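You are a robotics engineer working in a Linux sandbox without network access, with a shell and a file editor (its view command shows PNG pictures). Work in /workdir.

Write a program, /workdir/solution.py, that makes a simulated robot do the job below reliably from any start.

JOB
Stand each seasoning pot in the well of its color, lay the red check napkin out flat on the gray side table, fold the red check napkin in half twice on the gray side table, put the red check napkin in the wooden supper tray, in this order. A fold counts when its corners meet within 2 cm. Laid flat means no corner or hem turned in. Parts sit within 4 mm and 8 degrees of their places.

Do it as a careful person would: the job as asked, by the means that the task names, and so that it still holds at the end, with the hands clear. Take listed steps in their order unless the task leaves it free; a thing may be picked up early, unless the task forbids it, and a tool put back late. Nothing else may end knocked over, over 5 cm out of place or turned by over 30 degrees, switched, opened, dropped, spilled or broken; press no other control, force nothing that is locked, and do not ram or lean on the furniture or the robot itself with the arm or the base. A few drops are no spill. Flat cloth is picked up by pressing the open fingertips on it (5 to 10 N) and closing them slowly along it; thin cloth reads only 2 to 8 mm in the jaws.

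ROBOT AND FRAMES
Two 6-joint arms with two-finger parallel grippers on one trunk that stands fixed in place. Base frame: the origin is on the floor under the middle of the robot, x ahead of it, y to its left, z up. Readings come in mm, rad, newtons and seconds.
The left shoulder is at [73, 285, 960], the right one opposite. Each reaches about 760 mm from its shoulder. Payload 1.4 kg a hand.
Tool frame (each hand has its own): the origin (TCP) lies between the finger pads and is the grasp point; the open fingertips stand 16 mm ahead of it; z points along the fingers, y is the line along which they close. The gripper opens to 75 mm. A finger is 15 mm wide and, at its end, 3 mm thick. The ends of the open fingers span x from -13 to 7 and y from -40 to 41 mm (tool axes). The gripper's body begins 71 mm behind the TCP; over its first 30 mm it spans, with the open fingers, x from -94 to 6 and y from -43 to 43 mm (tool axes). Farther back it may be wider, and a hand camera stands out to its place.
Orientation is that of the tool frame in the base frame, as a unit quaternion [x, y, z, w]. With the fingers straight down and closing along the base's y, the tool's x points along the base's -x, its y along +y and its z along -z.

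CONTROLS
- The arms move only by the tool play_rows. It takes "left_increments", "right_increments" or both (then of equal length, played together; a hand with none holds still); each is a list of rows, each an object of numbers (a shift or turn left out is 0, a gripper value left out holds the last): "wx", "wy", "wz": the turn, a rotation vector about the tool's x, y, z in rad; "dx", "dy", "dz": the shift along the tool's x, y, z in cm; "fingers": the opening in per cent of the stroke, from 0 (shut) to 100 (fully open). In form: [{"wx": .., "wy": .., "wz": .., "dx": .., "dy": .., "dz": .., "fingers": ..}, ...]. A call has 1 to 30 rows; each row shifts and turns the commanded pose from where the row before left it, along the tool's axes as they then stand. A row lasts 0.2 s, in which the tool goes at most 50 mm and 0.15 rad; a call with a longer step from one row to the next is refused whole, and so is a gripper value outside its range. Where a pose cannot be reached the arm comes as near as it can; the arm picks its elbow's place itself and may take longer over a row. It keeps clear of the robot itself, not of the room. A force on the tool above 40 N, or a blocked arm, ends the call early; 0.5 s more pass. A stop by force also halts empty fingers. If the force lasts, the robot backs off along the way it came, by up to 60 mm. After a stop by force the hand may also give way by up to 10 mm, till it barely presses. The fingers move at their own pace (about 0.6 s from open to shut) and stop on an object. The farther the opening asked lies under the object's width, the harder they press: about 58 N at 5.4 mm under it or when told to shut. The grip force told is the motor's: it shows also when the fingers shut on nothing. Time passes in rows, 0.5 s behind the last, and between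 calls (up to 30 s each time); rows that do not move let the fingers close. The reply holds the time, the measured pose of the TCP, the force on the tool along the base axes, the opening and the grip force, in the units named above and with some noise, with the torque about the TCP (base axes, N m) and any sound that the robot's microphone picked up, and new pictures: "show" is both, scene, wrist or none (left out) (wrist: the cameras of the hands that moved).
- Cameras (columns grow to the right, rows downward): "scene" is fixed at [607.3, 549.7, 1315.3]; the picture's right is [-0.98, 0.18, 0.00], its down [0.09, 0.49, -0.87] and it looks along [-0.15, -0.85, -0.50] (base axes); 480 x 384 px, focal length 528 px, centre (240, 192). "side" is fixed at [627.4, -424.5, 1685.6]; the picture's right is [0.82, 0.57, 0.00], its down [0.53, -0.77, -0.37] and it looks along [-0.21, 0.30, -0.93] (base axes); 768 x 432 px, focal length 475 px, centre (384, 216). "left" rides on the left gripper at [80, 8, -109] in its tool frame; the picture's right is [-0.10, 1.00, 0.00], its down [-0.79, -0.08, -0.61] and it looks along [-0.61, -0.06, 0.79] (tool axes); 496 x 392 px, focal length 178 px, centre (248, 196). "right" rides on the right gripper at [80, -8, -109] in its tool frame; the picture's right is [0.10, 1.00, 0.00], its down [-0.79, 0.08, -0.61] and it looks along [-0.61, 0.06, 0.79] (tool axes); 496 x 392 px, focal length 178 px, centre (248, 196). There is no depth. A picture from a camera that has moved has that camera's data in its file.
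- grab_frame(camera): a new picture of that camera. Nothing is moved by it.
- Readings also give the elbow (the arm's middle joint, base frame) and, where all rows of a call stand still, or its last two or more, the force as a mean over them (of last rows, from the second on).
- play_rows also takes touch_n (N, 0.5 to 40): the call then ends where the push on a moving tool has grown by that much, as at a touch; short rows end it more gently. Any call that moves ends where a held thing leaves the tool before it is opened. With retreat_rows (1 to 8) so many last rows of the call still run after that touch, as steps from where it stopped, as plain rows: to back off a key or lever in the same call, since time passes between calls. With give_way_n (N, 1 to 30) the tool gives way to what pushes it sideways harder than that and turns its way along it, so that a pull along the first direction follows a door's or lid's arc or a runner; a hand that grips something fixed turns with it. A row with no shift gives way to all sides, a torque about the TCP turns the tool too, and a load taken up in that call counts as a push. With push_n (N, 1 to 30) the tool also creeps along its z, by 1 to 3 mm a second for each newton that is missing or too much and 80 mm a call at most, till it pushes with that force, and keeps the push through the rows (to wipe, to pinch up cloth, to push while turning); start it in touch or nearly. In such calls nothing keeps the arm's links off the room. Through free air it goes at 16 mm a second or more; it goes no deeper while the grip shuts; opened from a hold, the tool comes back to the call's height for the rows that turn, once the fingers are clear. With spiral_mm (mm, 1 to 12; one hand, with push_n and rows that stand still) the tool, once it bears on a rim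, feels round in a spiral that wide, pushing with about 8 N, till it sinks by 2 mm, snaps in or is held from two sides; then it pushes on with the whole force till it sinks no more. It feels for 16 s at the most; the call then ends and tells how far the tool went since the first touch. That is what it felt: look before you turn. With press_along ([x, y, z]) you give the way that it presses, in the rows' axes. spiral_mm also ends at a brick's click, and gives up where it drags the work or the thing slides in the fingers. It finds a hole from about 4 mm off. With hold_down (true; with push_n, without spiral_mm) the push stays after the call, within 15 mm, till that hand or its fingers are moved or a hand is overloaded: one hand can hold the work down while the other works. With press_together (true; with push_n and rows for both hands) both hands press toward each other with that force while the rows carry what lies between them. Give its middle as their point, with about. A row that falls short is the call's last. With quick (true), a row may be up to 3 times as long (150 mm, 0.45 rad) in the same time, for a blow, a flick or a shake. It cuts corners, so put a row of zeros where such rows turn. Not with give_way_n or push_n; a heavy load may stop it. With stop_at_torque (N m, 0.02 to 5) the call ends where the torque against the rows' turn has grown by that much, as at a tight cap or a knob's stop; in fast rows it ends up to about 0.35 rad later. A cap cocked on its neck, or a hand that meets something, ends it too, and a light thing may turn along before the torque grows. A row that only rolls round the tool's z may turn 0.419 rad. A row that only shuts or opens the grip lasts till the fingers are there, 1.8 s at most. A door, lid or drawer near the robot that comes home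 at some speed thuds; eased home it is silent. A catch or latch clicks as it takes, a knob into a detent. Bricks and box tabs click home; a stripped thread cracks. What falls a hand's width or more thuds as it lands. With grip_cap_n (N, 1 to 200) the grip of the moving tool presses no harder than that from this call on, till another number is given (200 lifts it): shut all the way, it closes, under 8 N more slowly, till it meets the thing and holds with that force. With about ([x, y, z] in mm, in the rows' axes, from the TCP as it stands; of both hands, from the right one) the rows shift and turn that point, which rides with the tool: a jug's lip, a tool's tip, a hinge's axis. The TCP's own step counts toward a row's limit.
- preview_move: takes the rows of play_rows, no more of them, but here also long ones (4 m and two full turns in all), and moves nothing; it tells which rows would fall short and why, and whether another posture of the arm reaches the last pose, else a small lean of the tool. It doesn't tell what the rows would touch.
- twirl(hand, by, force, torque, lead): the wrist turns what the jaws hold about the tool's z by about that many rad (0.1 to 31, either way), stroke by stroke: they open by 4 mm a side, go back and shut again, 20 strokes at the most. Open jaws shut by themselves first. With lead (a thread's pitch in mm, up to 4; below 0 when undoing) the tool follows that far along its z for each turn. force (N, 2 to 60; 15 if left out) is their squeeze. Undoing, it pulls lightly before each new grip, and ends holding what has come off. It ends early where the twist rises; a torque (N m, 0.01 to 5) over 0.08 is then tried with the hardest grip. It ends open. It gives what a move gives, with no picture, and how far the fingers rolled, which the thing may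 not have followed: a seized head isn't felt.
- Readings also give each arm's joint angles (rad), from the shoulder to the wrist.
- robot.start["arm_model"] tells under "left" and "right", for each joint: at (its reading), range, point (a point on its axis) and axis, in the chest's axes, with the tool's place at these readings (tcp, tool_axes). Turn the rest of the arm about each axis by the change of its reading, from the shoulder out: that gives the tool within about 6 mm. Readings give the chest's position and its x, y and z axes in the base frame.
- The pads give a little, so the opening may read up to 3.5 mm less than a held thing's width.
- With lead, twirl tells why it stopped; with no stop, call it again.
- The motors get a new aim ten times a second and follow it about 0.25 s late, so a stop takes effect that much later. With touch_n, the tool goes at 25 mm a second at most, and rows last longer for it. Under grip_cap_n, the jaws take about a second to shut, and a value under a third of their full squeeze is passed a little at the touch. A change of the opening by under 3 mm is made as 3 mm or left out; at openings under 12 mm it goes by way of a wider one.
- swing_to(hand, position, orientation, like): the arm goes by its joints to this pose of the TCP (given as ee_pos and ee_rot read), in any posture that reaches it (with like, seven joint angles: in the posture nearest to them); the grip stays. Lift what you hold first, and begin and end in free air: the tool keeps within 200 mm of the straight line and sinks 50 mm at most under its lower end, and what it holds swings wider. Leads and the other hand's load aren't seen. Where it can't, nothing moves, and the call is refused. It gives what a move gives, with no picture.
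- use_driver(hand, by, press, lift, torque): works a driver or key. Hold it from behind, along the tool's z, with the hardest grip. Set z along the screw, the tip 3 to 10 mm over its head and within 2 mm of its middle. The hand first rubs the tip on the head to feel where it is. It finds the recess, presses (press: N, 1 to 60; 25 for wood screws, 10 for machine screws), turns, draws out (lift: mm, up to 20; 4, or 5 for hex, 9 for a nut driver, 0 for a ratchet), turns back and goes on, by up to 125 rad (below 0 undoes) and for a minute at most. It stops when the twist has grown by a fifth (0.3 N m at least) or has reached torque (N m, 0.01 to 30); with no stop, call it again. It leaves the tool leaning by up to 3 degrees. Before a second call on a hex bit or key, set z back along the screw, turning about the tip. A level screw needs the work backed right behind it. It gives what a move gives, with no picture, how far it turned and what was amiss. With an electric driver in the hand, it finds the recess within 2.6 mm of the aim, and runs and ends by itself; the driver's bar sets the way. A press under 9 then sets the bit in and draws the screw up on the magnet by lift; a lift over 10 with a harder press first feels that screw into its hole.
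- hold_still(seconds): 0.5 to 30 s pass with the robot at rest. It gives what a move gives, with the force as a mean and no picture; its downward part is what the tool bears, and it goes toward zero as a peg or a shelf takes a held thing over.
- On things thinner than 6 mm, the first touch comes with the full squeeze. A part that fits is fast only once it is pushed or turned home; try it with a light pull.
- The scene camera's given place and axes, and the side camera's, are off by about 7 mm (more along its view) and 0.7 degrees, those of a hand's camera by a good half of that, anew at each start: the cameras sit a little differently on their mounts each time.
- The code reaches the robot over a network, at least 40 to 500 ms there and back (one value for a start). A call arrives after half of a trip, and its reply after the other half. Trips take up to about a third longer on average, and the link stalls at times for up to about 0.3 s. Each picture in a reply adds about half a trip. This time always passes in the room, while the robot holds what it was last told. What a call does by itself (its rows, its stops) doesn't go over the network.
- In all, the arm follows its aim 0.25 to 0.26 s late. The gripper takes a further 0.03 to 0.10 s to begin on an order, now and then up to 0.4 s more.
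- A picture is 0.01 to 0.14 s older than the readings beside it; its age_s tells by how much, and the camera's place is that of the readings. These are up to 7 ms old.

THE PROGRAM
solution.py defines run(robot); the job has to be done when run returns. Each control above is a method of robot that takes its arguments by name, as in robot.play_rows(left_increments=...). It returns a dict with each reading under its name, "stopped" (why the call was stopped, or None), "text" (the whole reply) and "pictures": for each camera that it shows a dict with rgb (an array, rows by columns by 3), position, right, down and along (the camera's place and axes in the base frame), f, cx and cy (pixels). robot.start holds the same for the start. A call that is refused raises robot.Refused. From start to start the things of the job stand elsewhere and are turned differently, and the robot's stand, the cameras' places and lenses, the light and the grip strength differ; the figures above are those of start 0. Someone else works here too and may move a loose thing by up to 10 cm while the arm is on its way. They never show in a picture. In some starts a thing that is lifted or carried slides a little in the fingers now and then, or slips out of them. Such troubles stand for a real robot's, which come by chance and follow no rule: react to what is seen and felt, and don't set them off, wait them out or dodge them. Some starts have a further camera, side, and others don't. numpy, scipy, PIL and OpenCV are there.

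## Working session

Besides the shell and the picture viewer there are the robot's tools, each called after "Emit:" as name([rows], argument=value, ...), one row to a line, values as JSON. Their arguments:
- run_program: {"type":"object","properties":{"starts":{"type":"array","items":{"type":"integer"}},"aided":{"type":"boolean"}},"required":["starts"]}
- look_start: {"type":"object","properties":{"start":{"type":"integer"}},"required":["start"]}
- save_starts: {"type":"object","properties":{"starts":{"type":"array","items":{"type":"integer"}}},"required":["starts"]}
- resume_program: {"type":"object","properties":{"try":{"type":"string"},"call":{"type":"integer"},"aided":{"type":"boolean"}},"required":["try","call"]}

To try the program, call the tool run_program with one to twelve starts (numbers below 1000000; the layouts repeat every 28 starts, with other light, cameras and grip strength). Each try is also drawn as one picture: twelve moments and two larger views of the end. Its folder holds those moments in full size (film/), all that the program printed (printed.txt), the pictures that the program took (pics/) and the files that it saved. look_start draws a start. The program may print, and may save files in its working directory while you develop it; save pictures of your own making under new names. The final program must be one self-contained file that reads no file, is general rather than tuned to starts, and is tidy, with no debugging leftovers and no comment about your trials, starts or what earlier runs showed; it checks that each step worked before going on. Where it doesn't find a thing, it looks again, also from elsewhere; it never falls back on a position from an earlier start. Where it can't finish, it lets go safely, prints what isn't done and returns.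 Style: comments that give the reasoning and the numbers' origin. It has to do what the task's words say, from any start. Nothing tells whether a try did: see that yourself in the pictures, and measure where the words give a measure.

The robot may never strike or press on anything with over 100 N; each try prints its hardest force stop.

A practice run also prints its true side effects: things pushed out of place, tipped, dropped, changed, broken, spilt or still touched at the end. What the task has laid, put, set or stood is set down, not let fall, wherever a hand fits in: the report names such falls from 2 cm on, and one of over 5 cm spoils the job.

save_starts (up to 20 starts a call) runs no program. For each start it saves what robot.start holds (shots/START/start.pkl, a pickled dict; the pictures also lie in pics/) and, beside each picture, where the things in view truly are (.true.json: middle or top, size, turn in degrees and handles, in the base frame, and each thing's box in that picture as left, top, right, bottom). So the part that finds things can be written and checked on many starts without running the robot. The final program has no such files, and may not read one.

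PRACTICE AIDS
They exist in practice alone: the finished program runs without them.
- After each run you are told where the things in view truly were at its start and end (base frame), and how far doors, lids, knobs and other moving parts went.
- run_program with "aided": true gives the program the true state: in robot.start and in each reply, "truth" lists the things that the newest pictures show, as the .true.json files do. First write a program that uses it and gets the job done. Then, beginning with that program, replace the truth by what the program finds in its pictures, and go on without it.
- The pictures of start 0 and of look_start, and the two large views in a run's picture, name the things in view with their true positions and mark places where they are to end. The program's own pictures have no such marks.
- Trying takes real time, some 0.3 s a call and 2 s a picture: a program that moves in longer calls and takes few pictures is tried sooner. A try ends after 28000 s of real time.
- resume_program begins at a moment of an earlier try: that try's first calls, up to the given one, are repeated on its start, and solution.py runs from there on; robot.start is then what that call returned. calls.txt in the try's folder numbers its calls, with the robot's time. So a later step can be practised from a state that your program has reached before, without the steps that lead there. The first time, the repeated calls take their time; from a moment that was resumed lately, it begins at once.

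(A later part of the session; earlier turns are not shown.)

```bash
cd /workdir; ls src dev | head -150; wc -l src/*
```

```text
dev:
base0.py
build.py
cached.py
calfit.pkl
calfit.py
callof.sh
calmodel.py
caps.pkl
caps.py
caps2.pkl
cloth0.py
cloth1.py
cloth2.py
cloth3.py
cu.py
devtools.py
e1.py
e10.py
e11.py
e12.py
e13.py
e14.py
e15.py
e16.py
e17.py
e18.py
e19.py
e2.py
e20.py
e21.py
e22.py
e23.py
e24.py
e25.py
e26.py
e27.py
e28.py
e29.py
e3.py
e30.py
e31.py
e32.py
e33.py
e34.py
e35.py
e36.py
e37.py
e38.py
e39.py
e4.py
e40.py
e41.py
e42.py
e43.py
e44.py
e45.py
e46.py
e47.py
e48.py
e5.py
e50.py
e51.py
e52.py
e53.py
e54.py
e6.py
e60.py
e61.py
e7.py
e70.py
e8.py
e9.py
ed.py
ed125.py
full.sh
hang.py
heaps.py
kin.py
kin0.py
lat.py
lib.py
mont.py
mv.py
obs.pkl
ops.py
ov.py
ov2.py
p119.py
p120.py
p121.py
p122.py
pots0.py
pv.py
seq.py
seq.sh
show.sh
sights.py
specs
src_backup_040
src_backup_112
src_backup_115
src_backup_118
src_backup_119
src_backup_123
src_backup_124
src_backup_125
states.py
surveys.pkl
t.py
t10.py
t11.py
t12.py
t13.py
t14.py
t15.py
t16.py
t17.py
t18.py
t19.py
t2.py
t20.py
t21.py
t22.py
t23.py
t24.py
t25.py
t26.py
t27.out
t27.py
t28.py
t29.py
t3.py
t30.py
t31.py
t32.py
t33.py
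t34.py
t35.py
t36.py
t37.py
t38.py
t39.py
t4.py
t40.py
t41.py
t48.py
t5.py
t50.py
t51.py
   195 src/10_geometry.py
   101 src/20_view.py
   232 src/30_calib.py
   245 src/40_rig.py
   167 src/50_potsight.py
   185 src/55_pots.py
   231 src/60_clothsight.py
   305 src/70_clothmoves.py
   203 src/72_scoop.py
   370 src/75_spread.py
   133 src/80_fold.py
    82 src/85_napkin.py
  2449 total
```

```bash
cd /workdir; cat src/10_geometry.py src/20_view.py src/40_rig.py
```

```text
import re

import cv2
import numpy as np
from scipy.spatial.transform import Rotation

# ---------------------------------------------------------------- dimensions
# All lengths are in mm. The sizes of the things were measured once, in pictures of them.
TABLE_Z = 740.0
TRAY_HALF = np.array([144.0, 114.0])   # outside; the wells are at the -x end
TRAY_RIM_Z, TRAY_FLOOR_Z, RING_Z = 764.0, 745.0, 762.0
BAY, BAY_HALF = np.array([27.0, 0, TRAY_FLOOR_Z]), np.array([109.0, 106.0])   # the compartment beside the wells
RING_RADIUS = 24.5
WELLS = np.array([[-111.2, (k - 1.5) * 54.33, RING_Z] for k in range(4)])
POT_RADIUS, POT_HEIGHT = 17.0, 57.0
# The tray stands in a corner of the room. In its frame: the wall behind it (x), the wall to its
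# right (y), and the front, right side and top of boxes round other people's things and their leaning
# card on the table's left.
WALLS = (164.0, -170.0)
NEIGHBOURS = ((-250, 513, 750), (-45, 522, 810), (-135, 598, 830), (-135, 690, 905), (50, 535, 1100))

# The arms, from robot.start["arm_model"]; its third joint is fixed and is left out.
SIDE = {"left": 1, "right": -1}
JOINT_MIN = np.array([-2.58, -1.535, 0.45, -1.535, 0.035, -2.059])   # 0.45: elbow nearly straight
JOINT_MAX = np.array([2.58, 2.059, 3.054, 1.535, 3.106, 2.059])
UPPER_ARM, FOREARM, WRIST_LINK = 264.0, np.array([245.0, 0, 60]), 74.0
WRIST_TO_TCP = np.array([-44.0, 0, -166.3])
DOWN = np.diag([-1.0, 1, -1])          # fingers straight down, closing along y
UP = np.array([0.0, 0, 1])
OTHER = {"left": "right", "right": "left"}
TRUNK_X, TRUNK_Z = 150.0, 1030.0       # a hand behind and below these meets the robot's trunk


class Trouble(Exception):
    """A step cannot be done as planned."""


# ------------------------------------------------------------------ geometry
def rot(v):
    return cv2.Rodrigues(np.asarray(v, float))[0]


def rotvec(R):
    return Rotation.from_matrix(R).as_rotvec()


def rot_x(a):
    return rot([a, 0, 0])


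def rot_y(a):
    return rot([0, a, 0])


def rot_z(a):
    return rot([0, 0, a])


def unit(v):
    v = np.asarray(v, float)
    return v / (np.linalg.norm(v, axis=-1, keepdims=True) + 1e-9)


def ramp(x, zero, one):
    return np.clip((x - zero) / (one - zero), 0, 1)


def at(xy, z):
    return np.array([xy[0], xy[1], z], float)


def wrap(degrees):
    return (degrees + 180) % 360 - 180


def towards(degrees):
    return np.array([np.cos(np.radians(degrees)), np.sin(np.radians(degrees)), 0])


def bearing(d):
    return np.degrees(np.arctan2(d[1], d[0]))


def aim(heading, lean=0.0):
    """Tool orientation with a level closing line: the fingers lean from straight down
    towards `heading` (both in degrees), and the camera is on the side they lean away from."""
    return rot_z(np.radians(heading)) @ rot_y(-np.radians(lean)) @ DOWN


def arm_base(hand):
    return np.array([60.0, 300.0 * SIDE[hand], 960.0])


def outward(hand, point):
    return unit(at(point - arm_base(hand), 0))


def forward(hand, q):
    """TCP position and orientation, and the places of shoulder, elbow and the two wrist joints."""
    s = -SIDE[hand]
    R = rot_z(s * q[0])
    joints = [arm_base(hand) + 20 * R[:, 0]]
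    for turn, link in ((q[1], UPPER_ARM * UP), (q[2] - np.pi / 2, FOREARM),
                       (q[3] - np.pi / 2, -WRIST_LINK * UP)):
        R = R @ rot_y(turn)
        joints.append(joints[-1] + R @ link)
    R = R @ rot_x(-s * (q[4] - np.pi / 2)) @ rot_z(-s * q[5])
    return joints[-1] + R @ WRIST_TO_TCP, R @ DOWN, np.array(joints)


def posture(hand, p, R):
    """Joint angles of the elbow-up posture, which are NaN where the arm is too short, and the
    places of the elbow and the two wrist joints. Here and below, poses may be stacked."""
    s = -SIDE[hand]
    M = R @ DOWN
    palm = p - M @ WRIST_TO_TCP
    x, y, z = np.moveaxis(palm - arm_base(hand), -1, 0)
    out = unit(np.stack([x, y, 0 * x], -1))
    along, across = (np.einsum("...i,...ij->j...", axis, M) for axis in (out, np.cross(UP, out)))
    pitch = np.arctan2(along[2], M[..., 2, 2])
    r, z = np.hypot(x, y) - 20 + WRIST_LINK * np.sin(pitch), z + WRIST_LINK * np.cos(pitch)
    a, b, c = UPPER_ARM, np.linalg.norm(FOREARM), np.hypot(r, z)
    shoulder = np.arctan2(r, z) - np.arccos(np.clip((a * a + c * c - b * b) / (2 * a * c), -1, 1))
    elbow = np.arccos(np.clip((c * c - a * a - b * b) / (2 * a * b), -1, 1)) + np.arctan2(FOREARM[2], FOREARM[0])
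    q = np.stack([s * np.arctan2(y, x), shoulder, elbow, pitch - shoulder - elbow + np.pi,
                  np.pi / 2 + s * np.arcsin(np.clip(across[2], -1, 1)), -s * np.arctan2(across[0], across[1])], -1)

    def link(length, angle):
        return length * (np.sin(angle)[..., None] * out + np.cos(angle)[..., None] * UP)

    places = arm_base(hand) + 20 * out + link(UPPER_ARM, shoulder), palm + link(WRIST_LINK, pitch), palm
    return np.where(((50 < c) & (c < a + b))[..., None], q, np.nan), places


def inverse(hand, p, R):
    q = posture(hand, p, R)[0]
    return None if np.isnan(q[0]) else q


HOME_JOINTS = inverse("right", np.array([290.0, -285, 980]), DOWN)


def between(a, b, t):
    """The pose at fraction t of the straight way from pose a to pose b."""
    return a[0] + t * (b[0] - a[0]), a[1] @ rot(t * rotvec(a[1].T @ b[1]))


def finger_hull(sign, opening):
    """Corners of one wedge-shaped finger in the tool frame."""
    half = opening / 2
    return np.array([[7, half, 16], [7, half + 3, 16], [-13, half, 16], [-13, half + 3, 16],
                     [7, half, -65], [7, half + 29, -58], [-94, half, -71],
                     [-94, half + 7, -71]]) * [1, sign, 1]


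HAND_BODY = np.array([[x, y, z] for x, z in ((-94, -68), (8, -68), (0, -130)) for y in (-56, 56)], float)


FINGER_POINTS = 32


def carried(pose, points):
    """Points of the tool frame in the base frame."""
    return pose[0][..., None, :] + points @ np.swapaxes(pose[1], -1, -2)


def hand_points(hand, pose, opening):
    """Points that outline the fingers (the first FINGER_POINTS their ends), the body, the camera and the wrist."""
    hulls = np.array([finger_hull(1, opening), finger_hull(-1, opening)])
    fingers = (hulls[:, :4] + np.linspace(0, 1, 9)[:, None, None, None] * (hulls[:, 4:] - hulls[:, :4])).reshape(-1, 3)
    rail = [[-96, y, -54] for y in (-45, -15, 15, 45)]
    camera = [[x, y + 8 * SIDE[hand], z] for x, z in ((70, -85), (108, -110), (85, -150)) for y in (-25, 0, 25)]
    # A motor stands out from the wrist by 95 mm, away from the shoulder.
    palm = pose[0] - pose[1] @ DOWN @ WRIST_TO_TCP
    out = unit((palm - arm_base(hand)) * [1, 1, 0])
    motor = [palm + x * out + y * np.cross(UP, out) for x, y in ((95, -30), (95, 30), (0, -45), (0, 45))]
    return np.concatenate([carried(pose, np.vstack([fingers, HAND_BODY, rail, camera])), np.stack(motor, -2)], -2)


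def arm_balls(hand, pose):
    """Balls (rows of x, y, z, radius) that enclose the fingers, the hand's body, its camera, the wrist
    and the forearm, with the margin that the robot itself keeps between its arms."""
    elbow, wrist, palm = posture(hand, *pose)[1]
    parts = np.array([[-3, 0, 0, 24], [-22, 0, -32, 44], [-66, 24, -78, 46], [-66, -24, -78, 46], [-20, 24, -85, 46],
                      [-20, -24, -85, 46], [-44, 0, -150, 58], [82, 8 * SIDE[hand], -115, 46]], float)
    motor = palm + 62 * unit((palm - arm_base(hand)) * [1, 1, 0])
    links = np.stack([motor] + [wrist + t * (elbow - wrist) for t in (0, 0.25, 0.5, 0.75, 1)], -2)
    centres = np.concatenate([carried(pose, parts[:, :3]), links], -2)
    return np.concatenate([centres, 0 * centres[..., :1] + np.r_[parts[:, 3], [46] * 6][:, None]], -1)


def gap_between(a, b):
    """The least gap between two sets of balls; leading axes are broadcast."""
    a, b = a[..., :, None, :], b[..., None, :, :]
    return (np.linalg.norm(a[..., :3] - b[..., :3], axis=-1) - a[..., 3] - b[..., 3]).min((-1, -2))


# ------------------------------------------------------------------ pictures
def sample(image, uv):
    """Bilinear look-up at picture points of any shape; zero outside the picture."""
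    flat = np.clip(np.asarray(uv, np.float32).reshape(-1, 2) - 0.5, -1e4, 1e4)
    padded = np.zeros((-(-max(len(flat), 1) // 1000) * 1000, 2), np.float32)
    padded[:len(flat)] = flat
    values = cv2.remap(image, padded.reshape(-1, 1000, 2), None, cv2.INTER_LINEAR)
    return values.reshape((-1,) + image.shape[2:])[:len(flat)].reshape(np.shape(uv)[:-1] + image.shape[2:])


def project(camera, points):
    p, R, f, centre = camera
    d = (np.asarray(points, float) - p) @ R
    return centre + f * d[..., :2] / np.maximum(d[..., 2:], 1e-3)


def chroma(image):
    """log(R/G) and log(G/B): colour that does not depend on how brightly a thing is lit."""
    log = np.log(np.maximum(image, 1))
    return log[..., 0] - log[..., 1], log[..., 1] - log[..., 2]


class View:
    """One picture, white-balanced, with the readings that belong to it."""

    def __init__(self, name, picture, reading):
        self.name = name
        image = picture["rgb"].astype(np.float32) + 4
        u, v = chroma(image)
        # The table and the walls are gray and fill most of every picture.
        gray = (abs(u) < 0.25) & (abs(v) < 0.25) & (image[..., 1] > 55)
        if gray.sum() > 500:
            image *= np.exp([-np.median(u[gray]), 0, np.median(v[gray])]).astype(np.float32)
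        self.image = image
        u, v = chroma(cv2.GaussianBlur(image, (0, 0), 0.7))
        # The tray's wood has u about 0.4 and v about 0.6; red things have v near 0.
        self.wood = (ramp(v, 0.22, 0.36) * ramp(u, 0.08, 0.2) * ramp(u - v, 0.3, 0.12)).astype(np.float32)
        axes = np.array([picture["right"], picture["down"], picture["along"]], float).T
        self.told = (np.array(picture["position"], float), Rotation.from_matrix(axes).as_matrix(),
                     picture["f"], np.array([picture["cx"], picture["cy"]]))
        self.camera = self.told
        self.free = np.ones(image.shape[:2], np.float32)
        if name in SIDE:
            self.joints = np.delete(reading[name + "_joint angles"], 2)
            self.read = read_pose(reading, name)
            self.tool = self.read
            self.opening = reading[name + "_gripper_width"]

    def project(self, points):
        return project(self.camera, points)

    def on_plane(self, uv, z):
        p, R, f, centre = self.camera
        uv = (np.asarray(uv, float) - centre) / f
        ray = np.concatenate([uv, np.ones(uv.shape[:-1] + (1,))], -1) @ R.T
        return p + ray * (z - p[2]) / np.minimum(ray[..., 2:], -1e-3)

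    def hide(self, points, margin=3):
        """Mark the outline of a convex body as not to be looked at."""
        p, R = self.camera[:2]
        if np.all((points - p) @ R[:, 2] > 5):
            hull = cv2.convexHull(np.clip(self.project(points), -5e3, 5e3).astype(np.int32))
            cv2.fillConvexPoly(self.free, hull, 0)
            cv2.polylines(self.free, [hull], True, 0, 2 * margin)

    def hide_hand(self, tool, opening, margin=3):
        p, R = tool
        for part in (finger_hull(1, opening), finger_hull(-1, opening), HAND_BODY):
            self.hide(p + part @ R.T, margin)

    def normals(self, points, tangents, inward):
        """Where edge points show, and the edges' normals in the picture, on the side of `inward`."""
        uv = self.project(points)
        t = unit(self.project(points + tangents) - uv)
        n = np.c_[-t[:, 1], t[:, 0]]
        return uv, n * np.sign(((self.project(points + inward) - uv) * n).sum(1))[:, None]

    def edges(self, inside, uv, n, reach):
        """Search along normals for the step from a region (`inside`, 0 to 1, behind the normal)
        to anything else. Returns the sub-pixel places and which were found."""
        s = np.arange(-reach - 2, reach + 2.01, 0.5)
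        line = uv[:, None] + s[None, :, None] * n[:, None]
        colour, region, free = sample(self.image, line), sample(inside, line), sample(self.free, line) > 0.99
        i = np.arange(4, len(s) - 4)
        step = np.linalg.norm(colour[:, i + 1] - colour[:, i - 1], axis=2) / (colour[:, i].mean(2) + 20)
        score = (step * np.maximum(region[:, i - 4], region[:, i - 3])
                 * (1 - np.minimum(region[:, i + 4], region[:, i + 3]))
                 * free[:, i - 4] * free[:, i + 4] * np.exp(-0.5 * (s[i] / reach) ** 2))
        k = i[score.argmax(1)]
        # The edge lies where the colour has gone half of the way from one side to the other.
        piece = colour[np.arange(len(uv))[:, None], k[:, None] + np.arange(-3, 4)]
        change = piece[:, -1] - piece[:, 0]
        gone = ((piece - piece[:, :1]) * change[:, None]).sum(2) / ((change ** 2).sum(1)[:, None] + 1e-6)
        offset = s[k] + 1.25 - 0.5 * np.clip(gone[:, 1:-1], 0, 1).sum(1)
        return uv + offset[:, None] * n, score.max(1) > 0.04


def read_pose(reading, hand):
    return np.array(reading[hand + "_ee_pos"], float), Rotation.from_quat(reading[hand + "_ee_rot"]).as_matrix()


# -------------------------------------------------------------------- motion
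def increments(poses):
    """The rows that lead from each of these poses to the next."""
    steps = [np.r_[R0.T @ (p1 - p0) / 10, rotvec(R0.T @ R1)] for (p0, R0), (p1, R1) in zip(poses, poses[1:])]
    return [dict(zip(("dx", "dy", "dz", "wx", "wy", "wz"), step.tolist())) for step in steps]


class Rig:
    """Both arms, commanded by true poses: (position, rotation) pairs in the base frame."""

    def __init__(self, robot):
        self.robot, self.reading = robot, robot.start
        self.command = {hand: read_pose(self.reading, hand) for hand in SIDE}
        self.touched = {}   # hand: its height when a stop or a push last shifted its command
        self.fixed = [name for name in robot.start["pictures"] if name not in SIDE]
        self.cal = Calibration(np.zeros(3), self.fixed + list(SIDE))
        self.room = None   # the tray's frame at the start, which tells where the walls are
        self.pots = {}   # colour: middle of the cap, for the pots that stand somewhere
        self.dice = np.random.default_rng(0)
        self.handled = None   # the colour of the pot that the fingers are meant to touch

    def joints(self, hand):
        return np.delete(self.reading[hand + "_joint angles"], 2)

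    def tool(self, hand):
        """Where the hand is."""
        return self.cal.true_tool(hand, self.joints(hand), read_pose(self.reading, hand))

    def goal(self, hand):
        """Where the hand was last told to be."""
        q = inverse(hand, *self.command[hand])
        return self.cal.true_tool(hand, self.joints(hand) if q is None else q, self.command[hand])

    def opening(self, hand):
        return self.reading[hand + "_gripper_width"]

    def clearance(self, hand, pose, opening=75.0, ignore=None, trunk=True):
        """The least gap between the hand and the trunk or the room, pots included and the table's top left out."""
        points = hand_points(hand, pose, opening)
        x, y, z = np.moveaxis(points, -1, 0)
        u, v, _ = np.moveaxis(within(self.room, points), -1, 0)
        gaps = [WALLS[0] - u, v - WALLS[1]] + trunk * [np.maximum(x - TRUNK_X, z - TRUNK_Z)]
        gaps += [np.max([front - u, right - v, z - top], 0) for front, right, top in NEIGHBOURS]
        gaps += [np.maximum(np.hypot(x - cap[0], y - cap[1]) - POT_RADIUS, z - cap[2] - CAP_RISE)
                 for colour, cap in self.pots.items() if colour != ignore]
        return np.min(gaps, (0, -1))

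    def slack(self, hand, pose):
        """How far (rad) the arm stays from its joints' limits in this pose; below 0 out of reach."""
        q = self.cal.read_joints(hand, pose)
        return -1.0 if q is None else min((q - JOINT_MIN).min(), (JOINT_MAX - q).min())

    def play(self, rows, **options):
        """Play rows for one or both hands; returns why they stopped early, or None."""
        self.reading = self.robot.play_rows(**{hand + "_increments": r for hand, r in rows.items()}, **options)
        lost = self.reading["stopped"] or "push_n" in options or "out of reach" in self.reading["text"]
        for hand in rows:
            p, R = self.command[hand]
            for row in rows[hand]:
                p = p + R @ [10 * row.get(k, 0) for k in ("dx", "dy", "dz")]
                R = R @ rot([row.get(k, 0) for k in ("wx", "wy", "wz")])
            self.command[hand] = p, R
            # A stop or a push shifts the command by an unknown amount. The reading stands in
            # for it, and does so well once the hand has come free of what it touched.
            height = self.tool(hand)[0][2]
            if lost or height > self.touched.get(hand, np.inf) + 8:
                self.command[hand] = read_pose(self.reading, hand)
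                self.touched[hand] = height if lost else np.inf
        return self.reading["stopped"]

    def told(self, hand, pose):
        """What to ask for so that the hand truly gets this pose."""
        q = self.cal.read_joints(hand, pose)
        if q is None:
            raise Trouble(f"the {hand} hand does not reach {pose[0].round()}")
        return forward(hand, q)[:2]

    def allows(self, paths, most=20):
        """Whether the robot itself finds that its arms get past each other, and within `most` mm of these poses."""
        try:
            text = self.robot.preview_move(**{
                hand + "_increments": increments([self.command[hand]] + [self.told(hand, pose) for pose in poses])
                for hand, poses in paths.items()})["text"]
        except (Trouble, self.robot.Refused) as e:
            LOG('   PREVIEW refused', e)
            return False
        if 'every row' not in text: LOG('   PREVIEW', text[:200])
        return "other arm" not in text and all(float(mm) < most for mm in re.findall(r"short by ([\d.]+)", text))

    def move(self, paths, step=40.0, opening=None, **options):
        """Go along straight lines through lists of poses, one list for each hand that moves,
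        by `step` mm a row at the most. Returns why the move stopped early, or None."""
        paths = {hand: [self.goal(hand)] + poses for hand, poses in paths.items()}
        counts = np.max([[1 + int(max(np.linalg.norm(p1 - p0) / step, np.linalg.norm(rotvec(R0.T @ R1)) / min(0.13, step / 120)))
                          for (p0, R0), (p1, R1) in zip(poses, poses[1:])] for poses in paths.values()], 0)
        rows = {}
        for hand, poses in paths.items():
            fine = [between(a, b, (i + 1) / count) for a, b, count in zip(poses, poses[1:], counts) for i in range(count)]
            # The robot keeps clear of itself, but it does not know the room.
            stack = tuple(np.array(part) for part in zip(poses[0], *fine))
            gaps = self.clearance(hand, stack, self.opening(hand) if opening is None else opening, self.handled, trunk=False)
            if gaps.min() < min(0, gaps[0]) - 3:
                raise Trouble(f"the {hand} hand has no way to {poses[-1][0].round()}")
            rows[hand] = increments([self.command[hand]] + [self.told(hand, pose) for pose in fine])
            if opening is not None:
                rows[hand][0]["fingers"] = opening / 0.75
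        for first in range(0, counts.sum(), 30):
            if self.play({hand: r[first:first + 30] for hand, r in rows.items()}, **options):
                return self.reading["stopped"]
        return None

    def go(self, paths, **options):
        """A move through free air, where nothing should stop it."""
        stopped = self.move(paths, **options)
        if stopped:
            raise Trouble(stopped)

    def grip(self, openings, **options):
        self.play({hand: [{"fingers": mm / 0.75}] for hand, mm in openings.items()}, **options)

    def look(self, name):
        """A new picture, placed by the calibration, with the hands masked out."""
        view = View(name, self.robot.grab_frame(camera=name)["pictures"][name], self.reading)
        self.cal.pose_view(view)
        if name in SIDE:
            view.hide_hand(view.tool, view.opening)
        return view

    def travel(self, hand, pose, opening=None, step=40.0):
        """Go from one pose above all things to another, by the roomiest of a few ways."""
        start = self.goal(hand)
        floor = min(start[0][2], pose[0][2])
        hub = np.array([330.0, 240 * SIDE[hand], max(floor, 930)])
        out, back = [(p - 110 * outward(hand, p) + 20 * UP, R) for p, R in (start, pose)]
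        ways = [[pose], [(pose[0], start[1]), pose], [(start[0], pose[1]), pose], [back, pose], [out, pose],
                [out, back, pose], [(hub, start[1]), (hub, pose[1]), pose]]
        q0, q1 = inverse(hand, *start), inverse(hand, *pose)
        if q0 is not None and q1 is not None:
            arc = [forward(hand, q)[:2] for q in np.linspace(q0, q1, int(abs(q1 - q0).max() / 0.25) + 2)[1:-1]]
            ways.append([(at(p, max(p[2], floor)), R) for p, R in arc] + [pose])
        other = arm_balls(OTHER[hand], self.goal(OTHER[hand]))

        def gap(pose):
            return min(self.clearance(hand, pose, self.opening(hand)), gap_between(arm_balls(hand, pose), other) + 10)

        enough = min(20, gap(start) - 2, gap(pose) - 2)

        def room(way):
            poses = [between(a, b, t) for a, b in zip([start] + way, way) for t in np.linspace(0, 1, 4 + 16 // len(way))[1:]]
            if min(self.slack(hand, pose) for pose in poses) < 0:
                return -np.inf
            return min([enough] + [gap(pose) for pose in poses])

        rooms = [room(way) for way in ways]
        while max(rooms) < min(enough, 4) and len(ways) < 80:
            p, R = between(start, pose, self.dice.uniform(0, 0.6))
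            p = p + self.dice.normal(0, 70, 3)
            ways.append([(at(p, max(p[2], floor)), R @ rot(self.dice.normal(0, 0.25, 3))), pose])
            rooms.append(room(ways[-1]))
        for k in np.argsort(-np.array(rooms), kind="stable"):
            # A way with ample room needs no second opinion.
            if rooms[k] >= 20 or self.allows({hand: ways[k]}):
                return self.go({hand: ways[k]}, opening=opening, step=step)
        raise Trouble(f"the {hand} hand has no way to {pose[0].round()}")

    def settle(self, hand, pose, tolerance=0.8):
        """The soft joints come to rest a little off their command; move it until they don't."""
        for _ in range(3):
            miss = pose[0] - self.tool(hand)[0]
            if np.linalg.norm(miss) > tolerance:
                self.go({hand: [(self.goal(hand)[0] + miss, pose[1])]}, step=10)

    def rise(self, hands, mm, **options):
        self.go({hand: [(self.goal(hand)[0] + mm * UP, self.goal(hand)[1])] for hand in hands}, **options)

    def press(self, hand, rows, newtons, **options):
        """Press straight down, however the hand leans."""
        return self.play({hand: rows}, push_n=newtons, press_along=(-self.tool(hand)[1][2]).tolist(), **options)

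    def park(self, hand):
        """High up in front of its own shoulder, out of the other hand's way."""
        self.travel(hand, (np.array([215.0, 320 * SIDE[hand], 1000]), aim(0, 5)))

    def park_both(self):
        """The hand that is nearer to the trunk may be in the other one's way."""
        first, second = sorted(SIDE, key=lambda hand: self.tool(hand)[0][0])
        try:
            self.park(first)
        except Trouble:
            first, second = second, first
            self.park(first)
        self.park(second)

    def look_from(self, hand, pose):
        self.travel(hand, pose)
        return self.look(hand)

    def vantage(self, hand, target, height, heading, lean, tilt=0.0):
        """A pose with the TCP at `height` from which the camera sees `target` just above the
        fingertips. It leans further if the arm is too short, and stands further ahead if the trunk
        is in the way. None if there is no such pose."""
        for more, ahead in [(5 * k, 0) for k in range(9)] + [(0, 20 * k) for k in range(1, 8)]:
            R = aim(heading, lean + more) @ rot_x(np.radians(tilt))
            sight = R @ [-0.33, 0, 0.94]
            camera = R @ [80, 0, -109]
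            p = target + sight * (height + camera[2] - target[2]) / sight[2] - camera + [ahead, 0, 0]
            if self.slack(hand, (p, R)) > 0.1 and self.clearance(hand, (p, R)) > 25:
                return p, R
        return None

    def calibrate(self):
        """Find the tray, then look at it with each hand from several sides. Returns the pictures."""
        views = [View(name, picture, self.reading) for name, picture in self.robot.start["pictures"].items()]
        tray = find_tray(views)
        if tray is None:
            raise Trouble("the tray is not to be seen")
        self.cal.state[:3] = tray
        for view in views:
            if view.name in self.fixed:
                self.cal.see_tray(view, rough=True)
        self.room = self.cal.tray.copy()
        self.park("left")
        tours = {"right": [(-110, 0, 960, 0, 10, 0), (-90, 30, 900, -40, 5, 10), (-100, 60, 940, -30, 15, -10),
                           (-140, 20, 880, 15, 0, -8), (-80, 90, 960, 10, 15, 12)],
                 "left": [(-70, 60, 960, -70, 30, 0), (-90, 60, 900, -45, 35, 12), (-60, 80, 920, -90, 30, -15),
                          (-60, 70, 990, -60, 40, 0), (-70, 90, 880, -65, 25, 5)]}
        seen = []
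        for hand, tour in tours.items():
            poses = [self.vantage(hand, place(self.cal.tray, [x, y, 750]), *angles) for x, y, *angles in tour]
            views = [self.look_from(hand, pose) for pose in poses if pose]
            self.cal.see_fingertips(views)
            fits = 0
            for view in views + views[:2]:
                view.free[:] = 1
                self.cal.pose_view(view)
                view.hide_hand(view.tool, view.opening)
                fits += self.cal.see_tray(view, rough=fits < 2)
            if fits < 2:
                raise Trouble(f"the {hand} hand's camera does not find the tray")
            self.park(hand)
            seen += views
        self.room = self.cal.tray.copy()
        return seen
```

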